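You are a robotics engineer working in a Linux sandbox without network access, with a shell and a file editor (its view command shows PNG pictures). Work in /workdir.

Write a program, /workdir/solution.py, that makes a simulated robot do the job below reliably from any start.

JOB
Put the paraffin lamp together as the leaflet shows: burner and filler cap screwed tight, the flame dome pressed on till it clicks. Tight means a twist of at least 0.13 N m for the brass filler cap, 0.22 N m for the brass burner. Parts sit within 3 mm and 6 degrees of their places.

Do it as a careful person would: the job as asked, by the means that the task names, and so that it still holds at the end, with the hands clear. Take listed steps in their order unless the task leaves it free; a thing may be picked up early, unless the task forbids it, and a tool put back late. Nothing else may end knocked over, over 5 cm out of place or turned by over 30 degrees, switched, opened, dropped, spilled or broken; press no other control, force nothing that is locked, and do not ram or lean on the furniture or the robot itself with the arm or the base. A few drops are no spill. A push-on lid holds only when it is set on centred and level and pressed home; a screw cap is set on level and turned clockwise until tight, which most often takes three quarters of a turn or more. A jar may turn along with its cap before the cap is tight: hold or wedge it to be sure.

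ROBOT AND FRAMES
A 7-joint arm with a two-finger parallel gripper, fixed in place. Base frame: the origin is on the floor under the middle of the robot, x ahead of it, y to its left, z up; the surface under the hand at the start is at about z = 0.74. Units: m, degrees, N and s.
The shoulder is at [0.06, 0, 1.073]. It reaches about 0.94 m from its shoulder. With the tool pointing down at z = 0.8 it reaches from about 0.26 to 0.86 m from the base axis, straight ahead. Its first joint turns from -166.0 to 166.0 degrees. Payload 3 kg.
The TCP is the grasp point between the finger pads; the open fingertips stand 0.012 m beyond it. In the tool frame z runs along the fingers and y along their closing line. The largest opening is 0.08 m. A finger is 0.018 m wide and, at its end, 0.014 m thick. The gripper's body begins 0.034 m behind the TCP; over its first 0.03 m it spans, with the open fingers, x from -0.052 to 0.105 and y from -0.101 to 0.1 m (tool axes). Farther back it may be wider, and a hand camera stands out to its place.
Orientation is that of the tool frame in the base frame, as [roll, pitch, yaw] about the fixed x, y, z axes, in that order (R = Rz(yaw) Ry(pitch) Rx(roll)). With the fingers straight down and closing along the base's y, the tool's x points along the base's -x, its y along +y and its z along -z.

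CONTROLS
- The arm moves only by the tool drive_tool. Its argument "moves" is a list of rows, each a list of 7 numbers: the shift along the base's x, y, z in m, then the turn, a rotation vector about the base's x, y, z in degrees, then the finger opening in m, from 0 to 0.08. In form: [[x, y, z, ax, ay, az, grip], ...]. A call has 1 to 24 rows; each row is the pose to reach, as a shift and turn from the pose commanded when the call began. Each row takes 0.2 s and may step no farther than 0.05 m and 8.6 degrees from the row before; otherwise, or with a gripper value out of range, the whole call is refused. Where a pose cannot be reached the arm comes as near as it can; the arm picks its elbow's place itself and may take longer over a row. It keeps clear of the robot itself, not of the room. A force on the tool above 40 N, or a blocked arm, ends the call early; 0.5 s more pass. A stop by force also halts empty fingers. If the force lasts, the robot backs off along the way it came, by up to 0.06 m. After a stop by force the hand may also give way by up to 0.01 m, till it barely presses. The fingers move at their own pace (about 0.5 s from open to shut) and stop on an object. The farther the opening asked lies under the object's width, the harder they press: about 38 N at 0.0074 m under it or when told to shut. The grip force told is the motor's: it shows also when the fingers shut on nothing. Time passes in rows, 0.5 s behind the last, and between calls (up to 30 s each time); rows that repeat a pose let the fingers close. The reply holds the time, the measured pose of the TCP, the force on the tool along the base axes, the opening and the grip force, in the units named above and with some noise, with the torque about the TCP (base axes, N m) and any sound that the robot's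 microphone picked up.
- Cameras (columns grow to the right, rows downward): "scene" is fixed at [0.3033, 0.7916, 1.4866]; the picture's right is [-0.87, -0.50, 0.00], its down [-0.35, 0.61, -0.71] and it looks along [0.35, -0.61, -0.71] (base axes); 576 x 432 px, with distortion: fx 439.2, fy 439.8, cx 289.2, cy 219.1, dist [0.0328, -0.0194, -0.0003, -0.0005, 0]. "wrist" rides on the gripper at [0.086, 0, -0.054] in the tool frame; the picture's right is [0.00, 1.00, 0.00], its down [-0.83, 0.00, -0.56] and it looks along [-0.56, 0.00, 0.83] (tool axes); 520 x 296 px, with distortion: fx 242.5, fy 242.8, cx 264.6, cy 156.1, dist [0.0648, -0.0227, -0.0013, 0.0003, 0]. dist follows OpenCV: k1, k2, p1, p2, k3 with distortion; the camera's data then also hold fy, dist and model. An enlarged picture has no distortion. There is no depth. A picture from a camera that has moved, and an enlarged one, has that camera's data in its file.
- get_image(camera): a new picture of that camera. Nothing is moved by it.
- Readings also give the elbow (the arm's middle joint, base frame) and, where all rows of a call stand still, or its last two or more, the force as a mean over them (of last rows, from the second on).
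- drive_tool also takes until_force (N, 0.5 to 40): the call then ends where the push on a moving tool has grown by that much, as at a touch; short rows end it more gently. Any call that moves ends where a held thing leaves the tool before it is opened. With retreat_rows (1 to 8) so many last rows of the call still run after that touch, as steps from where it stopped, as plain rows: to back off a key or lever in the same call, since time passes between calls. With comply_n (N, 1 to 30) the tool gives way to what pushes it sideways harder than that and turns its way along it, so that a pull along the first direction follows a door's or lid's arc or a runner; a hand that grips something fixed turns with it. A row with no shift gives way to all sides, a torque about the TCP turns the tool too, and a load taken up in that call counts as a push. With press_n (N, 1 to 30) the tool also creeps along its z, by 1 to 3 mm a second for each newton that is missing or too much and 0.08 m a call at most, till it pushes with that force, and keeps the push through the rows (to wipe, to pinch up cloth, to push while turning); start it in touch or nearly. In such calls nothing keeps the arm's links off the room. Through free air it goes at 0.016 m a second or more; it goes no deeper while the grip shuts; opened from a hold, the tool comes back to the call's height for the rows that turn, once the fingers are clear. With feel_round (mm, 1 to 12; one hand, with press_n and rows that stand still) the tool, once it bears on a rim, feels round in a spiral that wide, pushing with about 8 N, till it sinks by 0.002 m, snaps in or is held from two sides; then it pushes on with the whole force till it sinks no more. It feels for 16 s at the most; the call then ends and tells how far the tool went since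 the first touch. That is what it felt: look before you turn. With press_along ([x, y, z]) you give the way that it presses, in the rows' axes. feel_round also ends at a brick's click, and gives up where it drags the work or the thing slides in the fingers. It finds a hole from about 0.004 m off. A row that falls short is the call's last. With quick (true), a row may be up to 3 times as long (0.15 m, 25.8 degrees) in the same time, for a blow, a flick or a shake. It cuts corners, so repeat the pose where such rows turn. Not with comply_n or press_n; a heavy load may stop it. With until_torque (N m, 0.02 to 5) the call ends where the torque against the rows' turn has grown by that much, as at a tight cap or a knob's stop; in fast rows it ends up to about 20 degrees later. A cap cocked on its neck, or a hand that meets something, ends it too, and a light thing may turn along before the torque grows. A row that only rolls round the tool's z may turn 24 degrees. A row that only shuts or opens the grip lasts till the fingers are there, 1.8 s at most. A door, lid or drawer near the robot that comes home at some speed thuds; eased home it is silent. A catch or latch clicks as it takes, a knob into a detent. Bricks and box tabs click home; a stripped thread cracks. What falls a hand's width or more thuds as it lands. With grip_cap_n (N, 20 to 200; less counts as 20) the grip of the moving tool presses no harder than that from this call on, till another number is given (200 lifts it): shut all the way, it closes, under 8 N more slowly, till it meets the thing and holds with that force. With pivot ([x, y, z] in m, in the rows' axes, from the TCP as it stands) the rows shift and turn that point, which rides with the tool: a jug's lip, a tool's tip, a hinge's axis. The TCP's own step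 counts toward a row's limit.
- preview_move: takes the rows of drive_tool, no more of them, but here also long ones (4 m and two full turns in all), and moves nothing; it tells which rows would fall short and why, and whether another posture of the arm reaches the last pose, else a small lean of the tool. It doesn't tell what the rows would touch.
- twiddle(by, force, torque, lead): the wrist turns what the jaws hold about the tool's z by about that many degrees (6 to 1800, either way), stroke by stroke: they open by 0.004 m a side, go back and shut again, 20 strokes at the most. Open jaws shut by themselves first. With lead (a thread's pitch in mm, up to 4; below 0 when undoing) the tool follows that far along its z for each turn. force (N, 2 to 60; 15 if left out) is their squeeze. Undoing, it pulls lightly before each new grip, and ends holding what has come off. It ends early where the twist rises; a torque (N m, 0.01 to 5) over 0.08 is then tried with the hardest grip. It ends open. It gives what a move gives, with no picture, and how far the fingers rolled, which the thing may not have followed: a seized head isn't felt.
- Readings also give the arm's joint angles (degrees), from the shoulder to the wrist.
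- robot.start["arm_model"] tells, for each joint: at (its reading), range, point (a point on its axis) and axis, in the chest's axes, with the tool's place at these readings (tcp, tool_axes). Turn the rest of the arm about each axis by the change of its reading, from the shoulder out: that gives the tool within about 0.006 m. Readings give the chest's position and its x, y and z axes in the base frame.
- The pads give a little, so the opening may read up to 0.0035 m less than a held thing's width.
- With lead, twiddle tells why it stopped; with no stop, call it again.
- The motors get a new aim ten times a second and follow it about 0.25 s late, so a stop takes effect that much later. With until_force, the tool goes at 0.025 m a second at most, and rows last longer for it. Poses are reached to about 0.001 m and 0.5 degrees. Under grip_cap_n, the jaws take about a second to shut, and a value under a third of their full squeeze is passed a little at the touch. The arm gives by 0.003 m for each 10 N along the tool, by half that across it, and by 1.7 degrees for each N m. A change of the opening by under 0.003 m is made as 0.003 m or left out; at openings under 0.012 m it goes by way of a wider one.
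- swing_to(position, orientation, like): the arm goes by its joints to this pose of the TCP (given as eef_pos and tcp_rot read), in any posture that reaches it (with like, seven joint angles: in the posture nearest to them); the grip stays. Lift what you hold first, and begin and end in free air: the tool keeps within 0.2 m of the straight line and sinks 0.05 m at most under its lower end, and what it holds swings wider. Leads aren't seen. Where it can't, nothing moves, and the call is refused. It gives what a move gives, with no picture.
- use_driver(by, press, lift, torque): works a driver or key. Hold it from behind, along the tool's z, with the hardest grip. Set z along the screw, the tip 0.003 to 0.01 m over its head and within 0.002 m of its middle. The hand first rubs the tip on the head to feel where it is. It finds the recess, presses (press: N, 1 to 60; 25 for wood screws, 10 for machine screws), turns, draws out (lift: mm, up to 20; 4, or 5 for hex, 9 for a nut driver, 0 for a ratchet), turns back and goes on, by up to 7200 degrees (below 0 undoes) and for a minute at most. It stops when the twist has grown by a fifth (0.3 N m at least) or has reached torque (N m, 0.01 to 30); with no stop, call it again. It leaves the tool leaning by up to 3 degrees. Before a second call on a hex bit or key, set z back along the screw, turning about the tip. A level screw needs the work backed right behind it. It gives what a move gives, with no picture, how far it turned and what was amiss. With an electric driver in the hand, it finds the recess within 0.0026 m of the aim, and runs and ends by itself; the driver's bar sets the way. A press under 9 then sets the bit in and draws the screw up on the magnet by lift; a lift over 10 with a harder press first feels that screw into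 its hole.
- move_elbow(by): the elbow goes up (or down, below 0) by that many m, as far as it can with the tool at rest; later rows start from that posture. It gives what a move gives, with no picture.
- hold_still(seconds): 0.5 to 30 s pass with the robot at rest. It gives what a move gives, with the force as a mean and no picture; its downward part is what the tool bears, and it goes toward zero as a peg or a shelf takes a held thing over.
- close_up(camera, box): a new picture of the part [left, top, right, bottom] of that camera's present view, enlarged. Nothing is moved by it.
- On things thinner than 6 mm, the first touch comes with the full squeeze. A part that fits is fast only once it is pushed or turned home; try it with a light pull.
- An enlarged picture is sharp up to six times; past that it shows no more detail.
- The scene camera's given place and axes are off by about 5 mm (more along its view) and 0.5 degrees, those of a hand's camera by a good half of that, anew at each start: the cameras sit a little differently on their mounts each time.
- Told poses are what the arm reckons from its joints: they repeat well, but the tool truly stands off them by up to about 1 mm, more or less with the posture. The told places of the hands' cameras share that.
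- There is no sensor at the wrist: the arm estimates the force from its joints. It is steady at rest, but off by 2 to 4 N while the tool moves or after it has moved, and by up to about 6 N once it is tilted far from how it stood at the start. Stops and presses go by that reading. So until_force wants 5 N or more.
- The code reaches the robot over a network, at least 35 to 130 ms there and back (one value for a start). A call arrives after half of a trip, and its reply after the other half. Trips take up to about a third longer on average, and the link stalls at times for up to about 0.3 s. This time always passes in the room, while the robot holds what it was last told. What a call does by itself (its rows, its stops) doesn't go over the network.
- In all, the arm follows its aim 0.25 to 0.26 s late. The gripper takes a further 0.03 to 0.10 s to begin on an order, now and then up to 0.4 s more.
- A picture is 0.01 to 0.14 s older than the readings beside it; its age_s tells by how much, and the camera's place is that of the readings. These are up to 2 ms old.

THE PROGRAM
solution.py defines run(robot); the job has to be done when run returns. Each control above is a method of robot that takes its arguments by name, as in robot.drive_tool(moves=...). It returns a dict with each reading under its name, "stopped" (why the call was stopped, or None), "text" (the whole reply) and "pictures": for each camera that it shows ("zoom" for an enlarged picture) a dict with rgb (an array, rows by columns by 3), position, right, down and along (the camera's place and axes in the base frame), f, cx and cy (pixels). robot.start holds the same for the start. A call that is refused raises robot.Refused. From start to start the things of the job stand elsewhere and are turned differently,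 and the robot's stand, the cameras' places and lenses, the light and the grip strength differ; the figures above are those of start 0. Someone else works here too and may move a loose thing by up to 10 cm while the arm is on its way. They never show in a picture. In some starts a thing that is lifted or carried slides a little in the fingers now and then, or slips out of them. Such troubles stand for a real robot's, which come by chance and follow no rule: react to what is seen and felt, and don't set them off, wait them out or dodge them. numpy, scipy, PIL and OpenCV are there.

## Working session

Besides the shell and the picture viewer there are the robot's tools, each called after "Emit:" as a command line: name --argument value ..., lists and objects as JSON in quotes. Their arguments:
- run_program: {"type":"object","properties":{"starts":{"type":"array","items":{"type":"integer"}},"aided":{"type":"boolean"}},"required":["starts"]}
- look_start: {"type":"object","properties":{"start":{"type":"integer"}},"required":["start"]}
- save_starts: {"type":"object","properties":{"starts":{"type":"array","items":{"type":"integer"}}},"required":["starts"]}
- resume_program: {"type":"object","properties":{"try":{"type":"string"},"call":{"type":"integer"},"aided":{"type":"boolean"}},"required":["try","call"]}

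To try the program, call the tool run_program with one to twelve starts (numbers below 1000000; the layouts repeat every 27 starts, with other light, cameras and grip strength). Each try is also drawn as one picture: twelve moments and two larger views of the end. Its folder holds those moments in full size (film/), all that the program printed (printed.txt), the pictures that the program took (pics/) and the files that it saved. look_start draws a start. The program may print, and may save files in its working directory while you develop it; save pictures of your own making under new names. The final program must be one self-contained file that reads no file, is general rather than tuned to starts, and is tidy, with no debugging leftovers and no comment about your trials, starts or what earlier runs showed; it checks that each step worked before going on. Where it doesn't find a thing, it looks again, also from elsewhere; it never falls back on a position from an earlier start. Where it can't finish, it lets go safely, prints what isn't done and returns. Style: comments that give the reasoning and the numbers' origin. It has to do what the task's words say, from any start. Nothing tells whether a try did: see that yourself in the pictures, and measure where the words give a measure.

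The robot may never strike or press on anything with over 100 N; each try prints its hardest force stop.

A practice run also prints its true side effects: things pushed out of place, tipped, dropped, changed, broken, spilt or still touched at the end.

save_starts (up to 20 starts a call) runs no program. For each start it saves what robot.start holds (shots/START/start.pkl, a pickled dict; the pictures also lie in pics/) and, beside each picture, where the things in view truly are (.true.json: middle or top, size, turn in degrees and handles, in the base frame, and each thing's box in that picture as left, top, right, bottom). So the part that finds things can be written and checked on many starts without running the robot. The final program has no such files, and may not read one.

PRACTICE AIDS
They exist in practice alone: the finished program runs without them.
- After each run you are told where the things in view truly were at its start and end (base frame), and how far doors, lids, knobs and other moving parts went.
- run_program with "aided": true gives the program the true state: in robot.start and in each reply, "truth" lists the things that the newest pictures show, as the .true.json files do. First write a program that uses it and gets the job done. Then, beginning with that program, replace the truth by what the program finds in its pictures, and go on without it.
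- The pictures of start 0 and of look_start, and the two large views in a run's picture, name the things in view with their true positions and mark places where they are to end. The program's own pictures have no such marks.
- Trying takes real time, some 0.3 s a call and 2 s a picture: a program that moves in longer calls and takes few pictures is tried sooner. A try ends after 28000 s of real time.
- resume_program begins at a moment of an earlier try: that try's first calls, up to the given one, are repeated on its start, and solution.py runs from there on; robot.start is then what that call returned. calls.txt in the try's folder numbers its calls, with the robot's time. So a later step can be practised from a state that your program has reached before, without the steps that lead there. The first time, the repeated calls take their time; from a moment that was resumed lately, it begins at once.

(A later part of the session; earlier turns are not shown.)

```bash
cd /workdir; cat src/c_vision.py; cat src/d_find.py
```

```text
# ---------------------------------------------------------------------------------------------
# Seeing

def box_hides(box, points, eye):
    ends = (box - eye)[:, None] / (points - eye + 1e-12)
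    enter, leave = ends.min(0).max(1), ends.max(0).min(1)
    return (enter < leave) & (enter < 1) & (leave > 0)


class View:
    """An undistorted picture with its camera; tool is the tool's pose if it is the wrist's."""

    def __init__(self, picture, camera, grey, tool=None, opening=OPEN):
        self.rgb, self.grey = picture["rgb"], grey
        self.f, self.centre = picture["f"], np.array([picture["cx"], picture["cy"]])
        self.camera, self.tool, self.opening = camera, tool, opening
        self.size = np.array(self.rgb.shape[1::-1])
        # The root makes edges in shadow count about as much as those in the light.
        self.tone = np.sqrt(self.rgb.astype(np.float32))
        self.smooth = cv2.GaussianBlur(self.tone, (0, 0), 0.8)
        self.fields = {}

    def project(self, points):
        v = self.camera.into(points)
        return self.centre + self.f * v[..., :2] / np.maximum(v[..., 2:], 1e-3)

    def inside(self, pixels, border=2):
        return ((pixels >= border) & (pixels <= self.size - 1 - border)).all(-1)

    def scale(self, point):
        """Pixels per metre at a point."""
        return self.f / max(self.camera.into(point)[2], 0.02)

    def normals(self, points, tangents):
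        along = unit(self.project(points + tangents * 1e-4) - self.project(points))
        return np.stack([-along[..., 1], along[..., 0]], -1)

    def shows(self, points, others):
        """Which of the points lie in the picture, behind neither a finger nor another thing."""
        shown = self.inside(self.project(points))
        if self.tool is not None:
            for box in hand_boxes(self.opening)[:4] + np.array([[-0.4], [0.4]]) * MM:
                shown &= ~box_hides(box, self.tool.into(points), self.tool.into(self.camera.p))
        sights = unit(points - self.camera.p)
        for other in others:
            aside = np.linalg.norm(np.cross(other.middle - self.camera.p, sights), axis=1)
            if (aside < other.shape.reach).any():
                shown &= ~other.shape.hides(other.pose.into(points), other.pose.into(self.camera.p))
        return shown

    def outline(self, shape, pose, others=()):
        """The points and tangents of the shape's outline that this picture can show."""
        points, tangents = shape.outline(pose.into(self.camera.p))
        points, tangents = pose.out(points), tangents @ pose.R.T
        shown = self.shows(points, others)
        return points[shown], tangents[shown]

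    def cover(self, shape, pose, others=()):
        """The share of the outline that is neither hidden nor out of the picture."""
        whole = len(shape.outline(pose.into(self.camera.p))[0])
        return len(self.outline(shape, pose, others)[0]) / max(whole, 1)

    def likeness(self, part, pose, others=()):
        """From 0 to 1: how well the colour there suits the part, give or take light and shadow."""
        faces = part.shape.faces
        faces = pose.out(faces[~part.shape.hides(faces, pose.into(self.camera.p))])
        u, v = np.rint(self.project(faces[self.shows(faces, others)])).astype(int).T
        if len(u) < 5:
            return 0.0
        red, green, blue = np.log((self.rgb[v, u] + 4.0) / self.grey).T
        tint = np.median([red - green, blue - green, (red + green + blue) / 3], 1)
        return 1 / (1 + (((tint - part.tint) / [0.3, 0.35, 1.0]) ** 4).sum())

    def field(self, slack):
        """Each pixel's edge direction as (cos, sin) of twice its angle, spread over slack pixels.

        Its length levels off at 1 for clear edges, so faint ones count nearly as much as strong
        ones, and grain and crossing edges cancel out.
        """
        level = max(0, int(round(2 * np.log2(max(slack, 1e-3)))))
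        if level not in self.fields:
            slack = 2 ** (level / 2)
            tone = cv2.GaussianBlur(self.tone, (0, 0), 0.7 + 0.15 * slack)
            gx, gy = cv2.Sobel(tone, -1, 1, 0), cv2.Sobel(tone, -1, 0, 1)
            xx, yy, xy = (gx * gx).sum(2), (gy * gy).sum(2), (gx * gy).sum(2)
            grain = np.percentile((xx + yy)[::3, ::3], 40)
            field = np.dstack([xx - yy, 2 * xy]) / (xx + yy + 10 * grain + 0.05)[..., None]
            self.fields[level] = cv2.GaussianBlur(field.astype(np.float32), (0, 0), 0.6 * slack)
        return self.fields[level]

    def agreement(self, pixels, normals, slack):
        """How well edges run through the pixels with these normals: the mean, from -1 to 1."""
        u, v = np.moveaxis(np.clip(np.rint(pixels), 0, self.size - 1).astype(int), -1, 0)
        field, (nx, ny) = self.field(slack)[v, u], np.moveaxis(normals, -1, 0)
        score = field[..., 0] * (nx * nx - ny * ny) + field[..., 1] * 2 * nx * ny
        return (score * self.inside(pixels)).mean(-1)

    def edges(self, points, tangents, reach):
        """Seeks the edge within reach pixels across the outline at each point.

        Gives its offset, its weight from 0 to 1, and how the offset changes as the point shifts.
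        """
        pixels, normals = self.project(points), self.normals(points, tangents)
        steps = span(reach + 1, 0.5)
        across = pixels[:, None] + steps[:, None] * normals[:, None]
        strip = 0
        for aside in (-2, 0, 2):
            at = (across + aside * normals[:, None, ::-1] * [-1, 1]).astype(np.float32)
            strip = strip + cv2.remap(self.smooth, at, None, cv2.INTER_LINEAR,
                                      borderMode=cv2.BORDER_REPLICATE) / 3
        slope, steps = np.linalg.norm(strip[:, 2:] - strip[:, :-2], axis=2), steps[2:-2]
        before, here, after = slope[:, :-2], slope[:, 1:-1], slope[:, 2:]
        peaks = here * ((here >= before) & (here > after))
        best = np.argmax(np.sqrt(peaks) * np.exp(-1.4 * (steps / reach) ** 2), 1)
        best = np.arange(len(points)), best
        bend = np.minimum(before - 2 * here + after, -1e-6)[best]
        offset = steps[best[1]] + 0.25 * np.clip((before - after)[best] / bend, -2, 2)
        v = self.camera.into(points)
        pull = np.c_[normals, -(normals * v[:, :2]).sum(1) / v[:, 2]] * self.f / v[:, 2:]
        return offset, np.clip(peaks[best] / 0.2 - 0.25, 0, 1), pull @ self.camera.R.T


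def stitch(tiles):
    """Blends a square of enlargements, listed from the top left to the bottom right."""
    first, middle, last = tiles[0], tiles[len(tiles) // 2], tiles[-1]
    centre = first.centre * middle.f / first.f - 8  # a border where the lens leaves gaps
    size = (centre + (last.size - last.centre) * middle.f / last.f - 8).astype(int).tolist()
    total = 0
    for tile in tiles:
        weight = np.outer(*map(np.hanning, tile.size[::-1]))[..., None]
        scale = middle.f / tile.f
        layers = np.dstack([tile.rgb * weight, weight]).astype(np.float32)
        total = total + cv2.warpAffine(layers, np.c_[np.eye(2) * scale, centre - scale * tile.centre], size)
    rgb = (total[..., :3] / np.maximum(total[..., 3:], 1e-12)).astype(np.uint8)
    picture = {"rgb": rgb, "f": middle.f, "cx": centre[0], "cy": centre[1]}
    return View(picture, middle.camera, middle.grey, middle.tool, middle.opening)


def leverage(pull, points, about):
    """Pixels of offset per metre of shift and per degree of turn in the frame `about`."""
    return np.c_[pull @ about.R, np.cross(points - about.p, pull) @ about.R * np.pi / 180]


def adjust(J, offset, weight, sigma, so_far):
    """A robust least-squares step, held back by the spread sigma expected of each unknown."""
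    step = np.zeros(J.shape[1])
    for _ in range(8):
        # Neighbouring points share their errors, so each counts for a quarter.
        w = 0.25 * weight / (1 + ((offset - J @ step) / 0.8) ** 2)
        step = np.linalg.solve((J.T * w) @ J + np.diag(1 / sigma ** 2),
                               (J.T * w) @ offset - so_far / sigma ** 2)
    return step


def scan(shape, pose, about, view, changes, slack, others=()):
    """Scores the outline for each of the changes of pose; slack is their spacing in metres."""
    points, tangents = view.outline(shape, pose, others)
    if len(points) < 12:
        return np.zeros(len(changes))
    keep = np.linspace(0, len(points) - 1, min(len(points), 160)).astype(int)
    points, tangents = points[keep], tangents[keep]
    normals = view.normals(points, tangents)
    if changes[:, 3:].any():
        points = about.out(about.into(points) @ turn(changes[:, 3:]).transpose(0, 2, 1))
    pixels = view.project(points + (changes[:, :3] @ about.R.T)[:, None])
    return view.agreement(pixels, normals, 0.6 * slack * view.scale(pose.p))


def fit(shape, pose, about, views, sigma, search=(0,) * 6, others=()):
    """Lays the shape over the pictures. Gives its pose and the share of its outline on edges.

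    sigma and search hold, for the shifts and turns in the frame `about`, the expected error and
    the range that is combed first on ever finer grids.
    """
    sigma, search = np.maximum(sigma, 1e-7), np.array(search, float)
    metres = np.r_[1, 1, 1, [np.radians(shape.reach)] * 3]  # what a unit of each moves the outline
    pixel = 1 / max(view.scale(pose.p) for view in views)
    while (search * metres).max() > 1.5 * pixel:
        slack = max(pixel, 0.1 * MM)
        while np.prod(2 * np.round(search * metres / slack) + 1) > 5000:
            slack *= 1.2
        changes = grid(*[span(half, step) for half, step in zip(search, slack / metres)])
        score = sum(scan(shape, pose, about, view, changes, slack, others) for view in views)
        pose = pose.moved(changes[score.argmax()], about)
        if slack <= max(1.5 * pixel, 0.1 * MM):
            break
        search = np.minimum(search / 2, 1.5 * slack / metres)
    start, change, share = pose, np.zeros(6), 0.0
    for reach in (4, 3, 2, 2):
        rows = []
        for view in views:
            points, tangents = view.outline(shape, pose, others)
            if len(points):
                offset, weight, pull = view.edges(points, tangents, reach)
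                rows.append(np.c_[leverage(pull, points, about), offset, weight])
        if sum(map(len, rows)) < 25:
            return pose, 0.0
        rows = np.vstack(rows)
        share = np.mean((np.abs(rows[:, 6]) < 1) * np.minimum(2 * rows[:, 7], 1))
        change = change + adjust(rows[:, :6], rows[:, 6], rows[:, 7], sigma, change)
        pose = start.moved(change, about)
    return pose, share


class Eyes:
    """Takes the pictures and knows where the wrist camera truly sits."""

    def __init__(self, robot, arm):
        self.robot, self.arm = robot, arm
        self.lenses = robot.start["pictures"]
        self.told_mount = arm.tool.inverse() * self.told(self.lenses["wrist"])
        self.mount = self.told_mount
        # Each camera starts with mostly the grey table in view, which gives its colour cast.
        self.grey = {name: np.median(lens["rgb"], (0, 1)) for name, lens in self.lenses.items()}

    @staticmethod
    def told(picture):
        axes = np.array([picture["right"], picture["down"], picture["along"]]).T
        return Pose(picture["position"], Rotation.from_matrix(axes).as_matrix())

    def take(self, camera, box=None):
        """A view of the box in that camera's picture; enlargements come free of distortion."""
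        height, width = self.lenses[camera]["rgb"].shape[:2]
        box = [0, 0, width, height] if box is None else [int(round(edge)) for edge in box]
        if camera == "scene":
            picture = self.robot.close_up(camera=camera, box=box)["pictures"]["zoom"]
            return View(picture, self.told(picture), self.grey[camera])
        # A picture is older than the pose told with it, and the arm now and then creeps by half
        # a millimetre, so only a picture counts before which the tool has stood still.
        for _ in range(4):
            picture = self.robot.close_up(camera=camera, box=box)["pictures"]["zoom"]
            before, tool = self.arm.tool, self.told(picture) * self.told_mount.inverse()
            self.arm.tool = tool
            if np.linalg.norm(tool.p - before.p) < 0.22 * MM:
                break
        return View(picture, tool * self.mount, self.grey[camera], tool, self.arm.opening)

    def panorama(self):
        """The wrist camera's whole view, put together from nine overlapping enlargements."""
        size = np.array(self.lenses["wrist"]["rgb"].shape[1::-1])
        tiles = [self.take("wrist", np.r_[corner, corner + 5] * np.tile(size, 2) / 13)
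                 for corner in grid([0, 4, 8], [0, 4, 8])]
        return stitch(tiles)

    def zoom(self, points, margin, camera="wrist"):
        """A view that holds the points with a margin in metres.

        A pixel is kept as large as the 0.2 mm to which the profiles are known.
        """
        lens = self.lenses[camera]
        size = np.array(lens["rgb"].shape[1::-1])
        v = (self.arm.tool * self.mount if camera == "wrist" else self.told(lens)).into(points)
        depth = np.maximum(v[:, 2:], 0.02)
        flat = np.clip(v[:, :2] / depth, -1.2, 1.2)
        r2 = (flat ** 2).sum(1, keepdims=True)
        flat = flat * (1 + lens["dist"][0] * r2 + lens["dist"][1] * r2 ** 2)
        pixels, border = lens["f"] * flat + [lens["cx"], lens["cy"]], lens["f"] * margin / depth
        low = np.clip((pixels - border).min(0), 0, size)
        high = np.clip((pixels + border).max(0), 0, size)
        least = max(1 / 6, 0.2 * MM * lens["f"] / depth.mean())
        half = size / 2 * np.clip(((high - low) / size).max(), least, 1)
        middle = np.clip((low + high) / 2, half, size - half)
        return self.take(camera, np.r_[middle - half, middle + half])

    def calibrate(self, parts, views):
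        """Solves for the camera's mount and the parts' places from views on all sides of them."""
        about, start, places = self.mount, self.mount, [part.pose for part in parts]
        # The mount is off by about 3 mm and 0.3 degrees.
        sigma = np.r_[[4 * MM] * 3, [0.5] * 3, [10 * MM] * 3 * len(parts)]
        change = np.zeros(len(sigma))
        for first in (True, False, False, False, False):
            rows = []
            for view, (k, part) in itertools.product(views, enumerate(parts)):
                pose = part.pose
                if first:  # until the mount is known, each picture has to be matched by itself
                    pose, share = fit(part.shape, pose, Pose(part.middle), [view],
                                      [5 * MM] * 3 + [0] * 3, [14 * MM] * 2 + [3 * MM, 0, 0, 0])
                    if share < 0.4:
                        continue
                points, tangents = view.outline(part.shape, pose)
                if len(points):
                    offset, weight, pull = view.edges(points, tangents, 3)
                    J = np.zeros((len(points), len(sigma)))
                    J[:, :6] = -leverage(pull, points, view.tool * about)
                    J[:, 6 + 3 * k:9 + 3 * k] = pull
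                    rows.append(np.c_[J, offset + pull @ (pose.p - part.pose.p), weight])
            if not rows:
                return 0.0
            rows = np.vstack(rows)
            change += adjust(rows[:, :-2], rows[:, -2], rows[:, -1], sigma, change)
            self.mount = start.moved(change[:6], about)
            for view in views:
                view.camera = view.tool * self.mount
            for part, place, shift in zip(parts, places, change[6:].reshape(-1, 3)):
                part.pose = Pose(place.p + shift)
        return np.mean((np.abs(rows[:, -2]) < 1.5) * np.minimum(2 * rows[:, -1], 1))


# ---------------------------------------------------------------------------------------------
# Finding

def best_of(leads):
    return max(leads, key=lambda lead: lead[0], default=(0.0, None))


class Finder:
    """Finds things by combing the table with their outlines. A lead is a score and a pose."""

    SURE = 0.6   # things mostly score 0.65 to 0.95 where they are, and under 0.55 elsewhere
    FAIR = 0.45  # enough for a thing in shadow or partly hidden, if nothing suits better
    CELL = 0.06  # an outline is drawn once for a square this wide

    def __init__(self, kit, linkage):
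        self.kit, self.linkage = kit, linkage

    def judge(self, part, pose, views, shift, turns=(0, 0, 0)):
        """The lead for the part after fitting it within that shift and those turns of the pose."""
        shape, others = part.shape, self.kit.placed(but=part)
        pose, share = fit(shape, pose, Pose(pose.out(shape.middle), pose.R), views,
                          [3 * MM] * 3 + list(turns), [shift, shift, 0, *turns], others)
        along = [scan(shape, pose, pose, view, np.zeros((1, 6)), 1.5 / view.scale(pose.p), others)[0]
                 for view in views]
        score = np.sqrt(share * max(0, *along))
        if not self.kit.sits(part, pose):  # there it is half hidden and mirrors the tank's green
            seen = min(1, 1.2 * max(view.cover(shape, pose, others) for view in views))
            score *= np.sqrt(seen) * max(view.likeness(part, pose, others) for view in views)
        return score, pose

    def rests(self, part, tumbled):
        """Ways in which the thing may stand, with its middle over the origin."""
        kit, shape = self.kit, part.shape
        if part is kit.board:
            return [Pose(UP * 4 * MM, turn(UP * yaw)) for yaw in range(0, 180, 6)]
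        if part is kit.leaflet:  # an A3 sheet that leans back
            facing = self.linkage.polar(kit.tank.pose.p)[0] + span(45, 5)
            return [Pose(UP * 0.131, turn(UP * yaw) @ turn([0, -58, 0])) for yaw in facing]
        if part is kit.cork and not tumbled:  # on the table, or on its board
            return [Pose(UP * 0), Pose(UP * 14 * MM)]
        ways = [(0, 0)]
        if tumbled:
            step = 30 if shape.reach < 0.035 else 15
            ways += [(180, 0), *itertools.product((30, 60, 90, 120), range(0, 360, step))]
        turns = [turn(UP * yaw) @ turn([0, tilt, 0]) for tilt, yaw in ways]
        return [Pose(np.r_[-R[:2] @ shape.middle, -(shape.skin @ R[2]).min()], R) for R in turns]

    def spots(self, part, within):
        """The cells of the table, and of the tank's top, within that distance of its last place."""
        kit = self.kit
        spots = grid(span(1.2, self.CELL), span(1.2, self.CELL), [TABLE])
        near, far = (0.7, 1.2) if part is kit.leaflet else (0.25, 0.97)
        distance = self.linkage.polar(spots)[1]
        spots = spots[(distance > near) & (distance < far)]
        if part.fell:
            top = grid(span(self.CELL, self.CELL), span(self.CELL, self.CELL), [kit.filler.seat])
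            spots = np.vstack([spots, kit.tank.pose.p + top])
        if part is kit.board and part.pose is None:  # it carries the cork washer
            part, within = kit.cork, 0.02
        if part.pose is not None:
            spots = spots[np.linalg.norm((spots - part.middle)[:, :2], axis=1) < within + self.CELL]
        return spots

    def comb(self, part, view, spots, tumbled):
        """The five best leads that one view gives for the part around these spots."""
        shape, others = part.shape, self.kit.placed(but=part)
        rests = self.rests(part, tumbled)
        step = 3 * MM if len(rests) < 3 else max(4 * MM, shape.reach / 25)
        shifts = grid(span(self.CELL / 2, step), span(self.CELL / 2, step), *[[0]] * 4)
        leads = []
        for spot, rest in itertools.product(spots[view.inside(view.project(spots), -30)], rests):
            pose = Pose(spot + rest.p, rest.R)
            score = scan(shape, pose, Pose(pose.p), view, shifts, step)
            leads.append((score.max(), Pose(pose.p + shifts[score.argmax(), :3], rest.R)))
        leads = sorted(leads, key=lambda lead: -lead[0])[:40 + len(leads) // 20]
        leads.sort(key=lambda lead: -lead[0] * view.likeness(part, lead[1])
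                   * view.cover(shape, lead[1], others) ** 0.5)
        turns = (0, 0, 3) if isinstance(shape, Slab) else (15 * tumbled, 15 * tumbled, 0)
        return [self.judge(part, pose, [view], step, turns) for _, pose in leads[:5]]

    def find(self, part, views, within, tumbled=False):
        """Looks for the thing where it was, then around there; tells if it has been found."""
        def best(leads):
            missed = lambda pose: sum(np.linalg.norm(pose.out(part.shape.middle) - place) < 0.02
                                      for place in part.missed)
            return best_of((score * (0.75 if missed(pose) else 1), pose) for score, pose in leads)

        places = [part.pose] if part.pose else []
        if part.fell and part in self.kit.order:  # it may have fallen onto its seat
            places.append(Pose(self.kit.seat_of(part) + UP * part.proud))
        leads = [self.judge(part, pose, [view], 12 * MM) for pose in places for view in views]
        if best(leads)[0] < self.SURE:
            spots = self.spots(part, within)
            leads += [lead for view in views for lead in self.comb(part, view, spots, tumbled)]
        score, pose = best(leads)
        dbg('find', part.name, '%.2f' % score, None if pose is None else (mm(pose.p), round(pose.tilt)), tru(part))
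        if score > self.FAIR:
            sunk = max(0, TABLE - pose.out(part.shape.skin)[:, 2].min())
            part.pose = Pose(pose.p + UP * sunk, pose.R)
        return score > self.FAIR

    def find_lamp(self, views, within):
        """Finds the tank, and how it is turned: its filler neck stands 53 mm from its axis."""
        kit, tank = self.kit, self.kit.tank
        riders = {part: part.pose for part in kit.all[1:]
                  if part.on_lamp or part.pose and kit.sits(part, part.pose)}
        floor = TABLE if tank.pose is None else tank.pose.p[2]
        for part in riders:
            part.pose = None  # they go wherever the tank has gone
        found = self.find(tank, views, within)
        if found:
            top = kit.cap if kit.cap.on_lamp else kit.filler
            ways, scores = Shape.ring(53 * MM, top.seat, 120)[0], 0
            for view in views:
                pose = self.judge(tank, tank.pose, [view], 12 * MM)[1]
                scores += scan(top.shape, pose, Pose(pose.p), view, np.c_[ways, 0 * ways], 2 * MM)
            tank.pose = Pose(np.r_[tank.pose.p[:2], floor])
            for part, pose in riders.items():
                aside = ways[scores.argmax(), :2] * (part in (kit.filler, kit.red, kit.cap))
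                height = pose.p[2] if pose else floor + part.seat
                riders[part] = Pose(np.r_[tank.pose.p[:2] + aside, height])
            dbg('filler', mm(riders[kit.filler].p), np.sort(scores)[[-1, -8]] * 100)
        for part, pose in riders.items():
            part.pose = pose
        return found

    def settle(self, part, pose, views):
        """The lead after fitting place, height and tilt to close views from two sides."""
        shape, others = part.shape, self.kit.placed(but=part)
        middle = pose.out(shape.middle)
        first, second = sorted(views, key=lambda view: -view.cover(shape, pose, others))
        # One picture fixes the line of sight on which it lies, the other the place on that line.
        sight = Pose(middle, turn(swing(UP, unit(first.camera.p - middle))))
        for pictures, search in (([first], [0.022, 0.022, 0]), (views, [2 * MM, 2 * MM, 0.025])):
            pose = fit(shape, pose, sight, pictures, [3 * MM] * 3 + [0] * 3, search + [0] * 3, others)[0]
        return self.judge(part, pose, views, 1.5 * MM, (15, 15, 0))

    def study(self, part, views):
        """Finds how the part stands from two close views; tells if it is there."""
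        shape = part.shape
        leads = [best_of([self.judge(part, part.pose, views, 1.5 * MM, (5, 5, 0)),
                          self.settle(part, part.pose, views)])]
        if leads[0][0] < self.SURE or part.fell and not self.kit.sits(part, leads[0][1]):
            spot = np.r_[part.middle[:2], max(TABLE, part.skin[:, 2].min())]
            poses = [pose for view in views for _, pose in self.comb(part, view, spot[None], True)[:2]]
            flip = Pose(2 * shape.middle, turn([180, 0, 0]))
            leads += [self.settle(part, pose, views) for pose in poses]
            leads += [self.settle(part, best_of(leads)[1] * flip, views)]
            # A pose that explains more edges wins: a cap's top would also fit over its mouth.
            others = self.kit.placed(but=part)
            count = lambda pose: sum(len(view.outline(shape, pose, others)[0]) for view in views)
            leads = [max(leads, key=lambda lead: (lead[0] - 0.45) * count(lead[1]))]
            if leads[0][1].tilt > 90 and part in (self.kit.red, self.kit.cork):
                leads = [(leads[0][0], leads[0][1] * flip)]  # a washer has no wrong side
        score, pose = leads[0]
        dbg('study', part.name, '%.2f' % score, mm(pose.p), 'moved', mm(pose.p - part.pose.p), 'tilt %.1f' % pose.tilt, tru(part))
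        if score > 0.5:
            part.pose = pose
        return score > 0.5
```

```bash
cd /workdir; cat src/e_plan.py; sed -n 1,250p src/f_job.py
```

```text
# ---------------------------------------------------------------------------------------------
# Planning

class Planner:
    """Chooses stances and paths that the arm reaches and that keep it clear of the things."""

    def __init__(self, arm, kit):
        self.arm, self.kit, self.linkage = arm, kit, arm.linkage
        self.charts = {}

    def gap(self, points, but=None):
        """Distance of the points from the nearest thing."""
        gap = np.full(points.shape[:-1], 1.0, np.float32)
        for part in self.kit.placed(but=self.arm.held):
            if part is not but:
                if self.charts.get(part, [None])[0] is not part.pose:
                    self.charts[part] = part.pose, part.shape.gaps(part.pose)
                gap = np.minimum(gap, self.charts[part][1](points))
        return gap

    def rate(self, stances, opening, but=None, load=True):
        """For each stance: the least gap of hand, load and arm (-1 if out of reach), and a strain.

        The fingers may come near the table and the part `but`; load tells if the held part counts.
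        """
        angles, joints, met = self.linkage.solve(stances)
        gaps = np.full(len(stances), -1.0)
        if met.any():
            R, p = attitude(stances[met]).transpose(0, 2, 1), stances[met, None, :3]
            fingers, body = ((box_skin(boxes) @ R + p).astype(np.float32)
                             for boxes in np.split(hand_boxes(opening), [4]))
            found = [self.gap(fingers, but), self.gap(body), body[..., 2] - TABLE]
            if load and self.arm.held:
                found.append(self.gap(self.arm.in_hand.out(self.arm.held.shape.skin) @ R + p))
            # The forearm and the wrist, as balls of 0.07 m.
            elbow, wrist = joints[met, 3:4], joints[met, 5:6]
            flange = joints[met, 6:7] - 0.08 * R[:, 2:]
            forearm = elbow + np.linspace(0, 1, 7)[:, None] * (wrist - elbow)
            balls = np.concatenate([forearm, (wrist + flange) / 2, flange], 1)
            found += [self.gap(balls) - 0.07, balls[..., 2] - TABLE - 0.07]
            gaps[met] = np.concatenate(found, 1).min(1)
        # An arm that is nearly straight or near a joint's end is less exact and less free.
        strain = np.maximum(0, 50 - angles[:, 3]) + np.maximum(0, 25 - self.linkage.spare(angles))
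        return gaps, strain / 17

    def hidden(self, stances, eye, marks, part):
        """For each stance: the share of the marks on the part that other things hide from the eye."""
        sights = (stances[:, :3] + attitude(stances) @ eye)[:, None] - marks
        points = marks + np.linspace(0.1, 1, 16)[:, None, None, None] * sights
        return (self.gap(points, but=part) == 0).any(0).mean(1)

    def yaws(self, place, step=10):
        """The yaws that the wrist's last joint allows there."""
        return self.linkage.polar(place)[0] + np.arange(-110, 201, step)

    def choose(self, stances, cost, opening, lift=0, but=None, least=2 * MM):
        """The cheapest stance that is clear, also when raised by lift, or None.

        Stances to which the hand is let down are rated 4 mm higher: it may end in touch.
        """
        gaps, strain = self.rate(raised(stances, min(lift, 4 * MM)), opening, but, load=not lift)
        cost = cost + strain + 4 * np.maximum(0, 1 - gaps / 0.02) ** 2
        cost += np.abs(stances[:, 3] - self.arm.aim[3]) / 600
        usable = np.flatnonzero(gaps > least)
        if len(usable) and lift:
            usable = usable[self.rate(raised(stances[usable], lift), opening)[0] > least]
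        return stances[usable[cost[usable].argmin()]] if len(usable) else None

    def sweep(self, place, opening, part):
        """The widest range of yaws, high end first, that the upright tool can roll through there."""
        yaws = self.yaws(place, 5)[::-1]
        stances = np.c_[np.tile(place, (len(yaws), 1)), yaws, np.zeros((len(yaws), 2))]
        clear = self.rate(raised(stances, 4 * MM), opening, part)[0] > 3 * MM
        runs = [yaws[list(run)] for free, run in
                itertools.groupby(range(len(yaws)), clear.__getitem__) if free]
        run = max(runs, key=len, default=[])
        if len(run) < 8:
            raise Trouble(f"the hand has no room to turn the {part.name}")
        return run[0], run[-1]

    def free_spot(self, near):
        """Bare table near that point, between the lamp's bearing and the middle of the reach."""
        bearing, radius = grid(self.linkage.polar(self.kit.tank.pose.p)[0] + span(30, 2),
                               np.arange(0.42, 0.67, 0.02)).T
        spots = self.linkage.place(bearing, radius, TABLE)
        crowding = np.maximum(0, 0.13 - self.gap(spots))  # room for the hand's half width
        return spots[np.argmin(10 * crowding + np.linalg.norm(spots - near, axis=1))]

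    def route(self, goal):
        """A path to the goal: up, around the shoulder at the lowest clear height, and down."""
        start, opening = self.arm.aim, max(self.arm.grip, self.arm.opening)
        (a0, a1), (r0, r1) = self.linkage.polar(np.array([start, goal]))
        distance = np.linalg.norm(goal[:2] - start[:2])
        share = np.linspace(0, 1, 2 + int(distance / 0.025 + abs(goal[3] - start[3]) / 12))
        lowest = min(start[2], goal[2])
        if distance > 0.15 and not self.arm.held:  # over the chimney, even if it has been moved
            lowest = max(lowest, TABLE + 0.18)
        best = None
        # Far out, a hand that is high or leaning is out of reach unless it is drawn in first.
        for extra, inward in sorted(grid(np.arange(0, 0.33, 0.02), [0, 0.04, 0.1, 0.2]), key=sum):
            path = start + share[:, None] * (goal - start)
            radius = r0 + share * (r1 - r0)
            radius -= np.clip(radius - 0.4, 0, inward) * np.minimum(1, 3 * np.sin(np.pi * share))
            path[:, :3] = self.linkage.place(a0 + share * (a1 - a0), radius,
                                             np.maximum(path[:, 2], lowest + extra))
            gap = self.rate(path, opening)[0].min()
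            if best is None or gap > best[0] + MM:
                best = gap, path
            if gap > 0.022:
                break
        if best[0] < 2 * MM:
            raise Trouble("there is no clear way for the arm")
        return np.vstack([best[1], goal])

# ---------------------------------------------------------------------------------------------
# The job

LEVEL = np.zeros(3)  # no yaw and no lean


class Job:
    def __init__(self, robot):
        self.robot = robot
        self.kit = Kit()
        self.arm = Arm(robot)
        self.eyes = Eyes(robot, self.arm)
        self.finder = Finder(self.kit, self.arm.linkage)
        self.planner = Planner(self.arm, self.kit)
        self.seen = None  # the held part's pose in the tool frame, as a free fit gives it
        # The work lies around the point at which the scene camera looks.
        scene = Eyes.told(self.eyes.lenses["scene"])
        self.bearing = self.arm.linkage.polar(
            scene.p + scene.axis * (TABLE - scene.p[2]) / scene.axis[2])[0]

    # Looking

    def travel(self, goal):
        if not self.arm.follow(self.planner.route(goal)):
            raise Trouble(f"the arm was stopped on its way ({self.arm.reply['stopped']})")
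        self.arm.trim()
        self.arm.lift_elbow()

    def rise(self, bearing, radius=0.45):
        """Goes to where the hand is clear of everything and its camera overlooks the table."""
        self.travel(np.r_[self.arm.linkage.place(bearing, radius, TABLE + 0.42), bearing, 0, 12])

    def survey(self):
        """Finds all things from above, or checks that they are still where they were."""
        kit, finder = self.kit, self.finder
        missing = [part for part in kit.all if part is kit.tank or not part.on_lamp]
        views = []
        for again, (radius, offsets) in enumerate(((0.45, (-30, 0, 30)), (0.58, (-42, -14, 14, 42)),
                                                   (0.36, (-60, -20, 20, 60)))):
            nearer_end = self.arm.linkage.polar(self.arm.tool.p)[0] > self.bearing
            for offset in sorted(offsets, reverse=nearer_end):
                self.rise(self.bearing + offset, radius)
                views.append(self.eyes.panorama())
            within = 2.0 if again else 0.2  # things are moved by 0.1 m at most, but they may roll
            for part in list(missing):
                if part is kit.tank:
                    found = finder.find_lamp(views, within)
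                elif part is kit.leaflet:
                    found = kit.tank.pose and finder.find(part, [self.eyes.take("scene")], within)
                else:
                    found = finder.find(part, views, within, part.fell or again == 2 and part in kit.order)
                if found or part in (kit.block, kit.board):
                    missing.remove(part)
            if not missing:
                break
            views = views[-len(offsets):] if again else []
        for part in missing:
            if part is not kit.leaflet and part.pose is None:
                raise Trouble(f"the {part.name} was not found")
        return views

    def viewpoint(self, part, target, distance, bearing=0, tilt=0, slant=(0, 0)):
        """Brings the wrist camera to look at the target, as near as can be to the way asked.

        bearing is the hand's yaw from the arm's, tilt its lean, slant the target's angle off the
        middle of the picture.
        """
        wanted = self.arm.linkage.polar(target)[0] + bearing
        yaw, lean, extra = grid(self.planner.yaws(target, 20), [-30, -20, -10, 0, 10, 20],
                                [0, 0.02, 0.05, 0.1, 0.16]).T
        stances = np.c_[np.zeros((len(yaw), 3)), yaw, 0 * yaw, lean]
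        sight = self.eyes.mount.out(turn([*slant, 0])[:, 2] * (distance + extra[:, None]))
        stances[:, :3] = target - np.einsum("nij,nj->ni", attitude(stances), sight)
        hidden = self.planner.hidden(stances, self.eyes.mount.p, part.marks, part)
        cost = abs(yaw - wanted) / 40 + abs(lean + tilt) / 15 + extra / 0.04 + 4 * hidden
        stance = self.planner.choose(stances, cost, OPEN, least=0.012)
        if stance is None:
            raise Trouble(f"the camera cannot be brought to look at the {part.name}")
        self.travel(stance)

    def calibrate(self):
        """Looks at the tank's two necks from all sides to find how the wrist camera sits."""
        tank, necks = self.kit.tank, [self.kit.neck, self.kit.filler]
        views = []
        for bearing, tilt, distance, slant in (
                (0, -20, 0.25, (0, 0)), (-90, 0, 0.15, (0, 20)), (-90, 0, 0.125, (-16, 0)),
                (0, 20, 0.15, (0, 0)), (90, 0, 0.15, (0, 20)), (90, 0, 0.125, (-16, 0)),
                (180, 0, 0.15, (0, 0))):
            self.viewpoint(necks[0], necks[0].middle, distance, bearing, tilt, slant)
            views.append(self.eyes.zoom(tank.pose.out(Shape.ring(0.07, 0.08, 12)[0]), 0.012))
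            views += [self.eyes.zoom(neck.skin, 0.016) for neck in necks]
        share = self.eyes.calibrate([tank, *necks], views)
        dbg('calibrated %.2f' % share, mm(self.eyes.mount.p - self.eyes.told_mount.p), Rotation.from_matrix((self.eyes.told_mount.inverse() * self.eyes.mount).R).as_rotvec(degrees=True) * 10, mm(tank.pose.p), mm(necks[0].pose.p), mm(necks[1].pose.p), tru(tank))
        if share < 0.7:
            self.eyes.mount = self.eyes.told_mount
            raise Trouble("the pictures of the tank do not agree")

    def locate(self, part):
        """Takes a close look at the part from two sides."""
        views = []
        middle = 20 + 60 * (len(part.missed) % 3)  # other sides after a look that failed
        nearer = 1 if self.arm.aim[3] > self.arm.linkage.polar(part.middle)[0] + middle else -1
        for side in (nearer, -nearer):
            self.viewpoint(part, part.middle, 0.17 + part.shape.reach, middle + 45 * side)
            views.append(self.eyes.zoom(part.skin, 0.025))
        if not self.finder.study(part, views):
            part.missed.append(part.middle)
            part.fell = part.fell or len(part.missed) > 1
            raise Trouble(f"the {part.name} is not where it was")

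    def measure(self, part, within, steady=False):
        """Measures the place of a part whose height and tilt are known; gives the picture.

        One slanting picture mixes up height and distance. If the part should have been steady,
        a small change along the line of sight is put down mostly to its height, which the two
        close views give half as well as its place.
        """
        view = self.eyes.zoom(part.skin, within + 3 * MM)
        level, others = [within, within, 0, 0, 0, 0], self.kit.placed(but=part)
        if len(view.outline(part.shape, part.pose, others)[0]) < 40:  # a neighbour hides it
            dbg('hidden', part.name)
            return view
        pose, share = fit(part.shape, part.pose, Pose(part.middle), [view], level, level, others)
        change, sight = pose.p - part.pose.p, part.middle - view.camera.p
        if steady and np.linalg.norm(change) < 1.5 * MM:
            weighed = sight * [1, 1, 0.25]
            pose.p -= sight * (weighed @ change) / (weighed @ sight)
        dbg('measure', part.name, mm(pose.p), 'moved', mm(change), 'share %.2f' % share, tru(part))
        if share < 0.45:
            raise Trouble(f"the {part.name} is not where it was")
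        part.pose = pose
        return view

    # Holding

    def grasps(self, part):
        """Stances that put the pads on the part's gripping band, and their costs."""
        pose, yaws = part.pose, self.planner.yaws(part.pose.p)
        leans = [0, 4, -4, 8, -8, 13, -13, 19, 25, 32, 40]
        if pose.tilt > 45:
            leans += [-19, -24]
        elif part is self.kit.shade:  # the chimney will pass through it, beside the hand
            leans = [60]
        if 4 < pose.tilt < 172:  # the closing line has to be level and square to its axis
            square = np.degrees(np.arctan2(pose.axis[1], pose.axis[0])) + span(360, 180)
            yaws = square[(square > yaws[0] - 25) & (square < yaws[-1] + 25)]
        yaw, lean, side = grid(yaws, leans, sorted({-part.side, part.side})).T
        stances = np.c_[np.zeros((len(yaw), 3)), yaw, 0 * yaw, lean]
        R = attitude(stances)
        extent = lambda way: PAD * np.abs(way @ R[..., ::2]).sum(1)  # of a pad, from its middle
        pads = pose.p + pose.axis * (part.low + extent(pose.axis))[:, None] + R[..., 1] * side[:, None]
        pads[:, 2] = np.maximum(pads[:, 2], part.skin[:, 2].min() + 0.4 * MM + extent(UP))
        stances[:, :3] = pads - R @ PAD_MIDDLE
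        if pose.tilt > 45:  # the hand can lean farther to the side that lifts its camera
            axis = DOWN @ (pose.axis @ R).T
            return stances, np.abs(np.degrees(np.arctan2(-axis[0], axis[2])) - 20) / 10
        return stances, np.abs(lean) / (4 if part.shape.height < 0.01 else 12)

    def pick(self, part):
        """Grips the part, lifts it and finds how it sits in the fingers."""
        arm, upright = self.arm, part.pose.tilt < 4
        if upright:
            part.pose = Pose(part.pose.p)
        width = part.width if upright or part.side else 2 * part.shape.radius
        opening = min(width + 0.014, OPEN)
        stances, cost = self.grasps(part)
        cost += 8 * self.planner.hidden(stances, self.eyes.mount.p, part.marks, part)
        for yaw in part.tried:  # what went wrong then may have had to do with the way it was taken
            cost += 0.5 * (abs(stances[:, 3] - yaw) < 25)
        clear = np.ptp(part.skin[:, 2]) - part.low * upright + 0.008
        stance = self.planner.choose(stances, cost, opening, clear + 0.032, but=part)
        if stance is None:
            raise Trouble(f"the hand has no room to grip the {part.name}")
        dbg('grasp', part.name, mm(stance))
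        part.tried.append(stance[3])
        offset = stance - np.r_[part.pose.p, LEVEL]
        self.travel(raised(stance, clear + 0.032))
        self.measure(part, 4 * MM, steady=True)
        stance = offset + np.r_[part.pose.p, LEVEL]
        arm.grip = opening
        arm.go(raised(stance, clear), 0.015)
        arm.trim()
        if not arm.feel(raised(stance, 4 * MM), 5 * MM, 8):
            raise Trouble(f"the fingers met something over the {part.name}")
        if part.low < MM and upright:
            # A washer is too thin to trust the pictures for its height: the tips feel for it.
            touched = not arm.feel(raised(stance, -3 * MM), 0.7 * MM, 5)
            dbg('touch', touched, mm(arm.stance - stance))
            if not touched or arm.stance[2] > stance[2] + 2 * MM:
                raise Trouble(f"the fingers did not come down beside the {part.name}")
            arm.go(np.r_[stance[:2], arm.stance[2] + 0.3 * MM, stance[3:]])
        elif not arm.feel(stance):
            arm.go(raised(arm.aim, 0.5 * MM))
        self.measure(part, MM, steady=True)
        arm.fingers(part.width - part.squeeze)
        dbg('gripped', arm.opening * 1000, arm.reply['gripper_force'], mm(arm.stance - stance))
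        if upright:  # the pads shift it as they close, the wide ring by several millimetres
            view = self.measure(part, 8 * MM)
        else:  # the pads may have turned it
            view = self.eyes.zoom(part.skin, 5 * MM)
            part.pose = self.finder.judge(part, part.pose, [view], 3 * MM, (12, 12, 0))[1]
        arm.held, arm.in_hand = part, view.tool.inverse() * part.pose
        self.seen = self.fit_held(view, arm.in_hand)[0]
        dbg('in hand', mm(arm.in_hand.p), 'seen', mm(self.seen.p - arm.in_hand.p), swing(arm.in_hand.axis, self.seen.axis))
        if not arm.go(raised(arm.aim, 0.03), 0.012):
            raise Trouble(f"the {part.name} could not be lifted ({arm.reply['stopped']})")
        arm.trim()
        arm.heard.clear()
        part.worked, part.fast = 0, False
        self.check_held()

    def fit_held(self, view, guess, shift=0.0, twist=0.0, free=1.0):
        """Flat pads let a part slide along them and turn about the closing line, but little else."""
        part = self.arm.held
        pose, share = fit(part.shape, view.tool * guess, view.tool * Pose(PAD_MIDDLE), [view],
                          free * np.array([2 * MM, 0.5 * MM, 2 * MM, 1, 3, 0]),
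                          [shift, 0, shift, 0, twist, 0], self.kit.placed(but=part))
        return view.tool.inverse() * pose, share

    def check_held(self):
        """Looks at the part in the fingers and takes note if it has slid; tells if it has."""
        arm, part = self.arm, self.arm.held
        view = self.eyes.zoom(part.skin, 8 * MM)
        unmoved = self.fit_held(view, self.seen, free=0)[1]
        seen, share = max((self.fit_held(view, self.seen, shift, twist) for shift, twist in
                           ((0, 0), (3 * MM, 5), (10 * MM, 20))), key=lambda result: result[1])
        change = seen * self.seen.inverse()
        dbg('held', part.name, mm(seen.p - self.seen.p), swing(self.seen.axis, seen.axis), 'share %.2f was %.2f' % (share, unmoved), 'o %.1f' % (arm.opening * 1000), mm(part.middle[:2]), '%.1f' % (part.pose.p[2] * 1000), tru(part))
        if share < 0.45:
            raise Trouble(f"the {part.name} is no longer seen in the fingers")
        # Other fits are often nearly as good, so only a clearly better one counts.
        if share < unmoved + 0.15:
            return False
        dbg('SLID')
        self.seen, arm.in_hand = seen, change * arm.in_hand
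        part.pose = arm.tool * arm.in_hand
        return True

    def upright(self, foot, yaws):
        """Stances that hold the part upright with its foot at that point."""
        stances = np.zeros((len(yaws), 6))
        stances[:, 3], stances[:, 4:] = yaws, swing(DOWN @ self.arm.in_hand.axis, UP)[:2]
        stances[:, :3] = foot - attitude(stances) @ self.arm.in_hand.p
        return stances

    def let_go(self, lift):
        arm = self.arm
        arm.held = arm.in_hand = None
        arm.fingers(arm.opening + 7 * MM)
```

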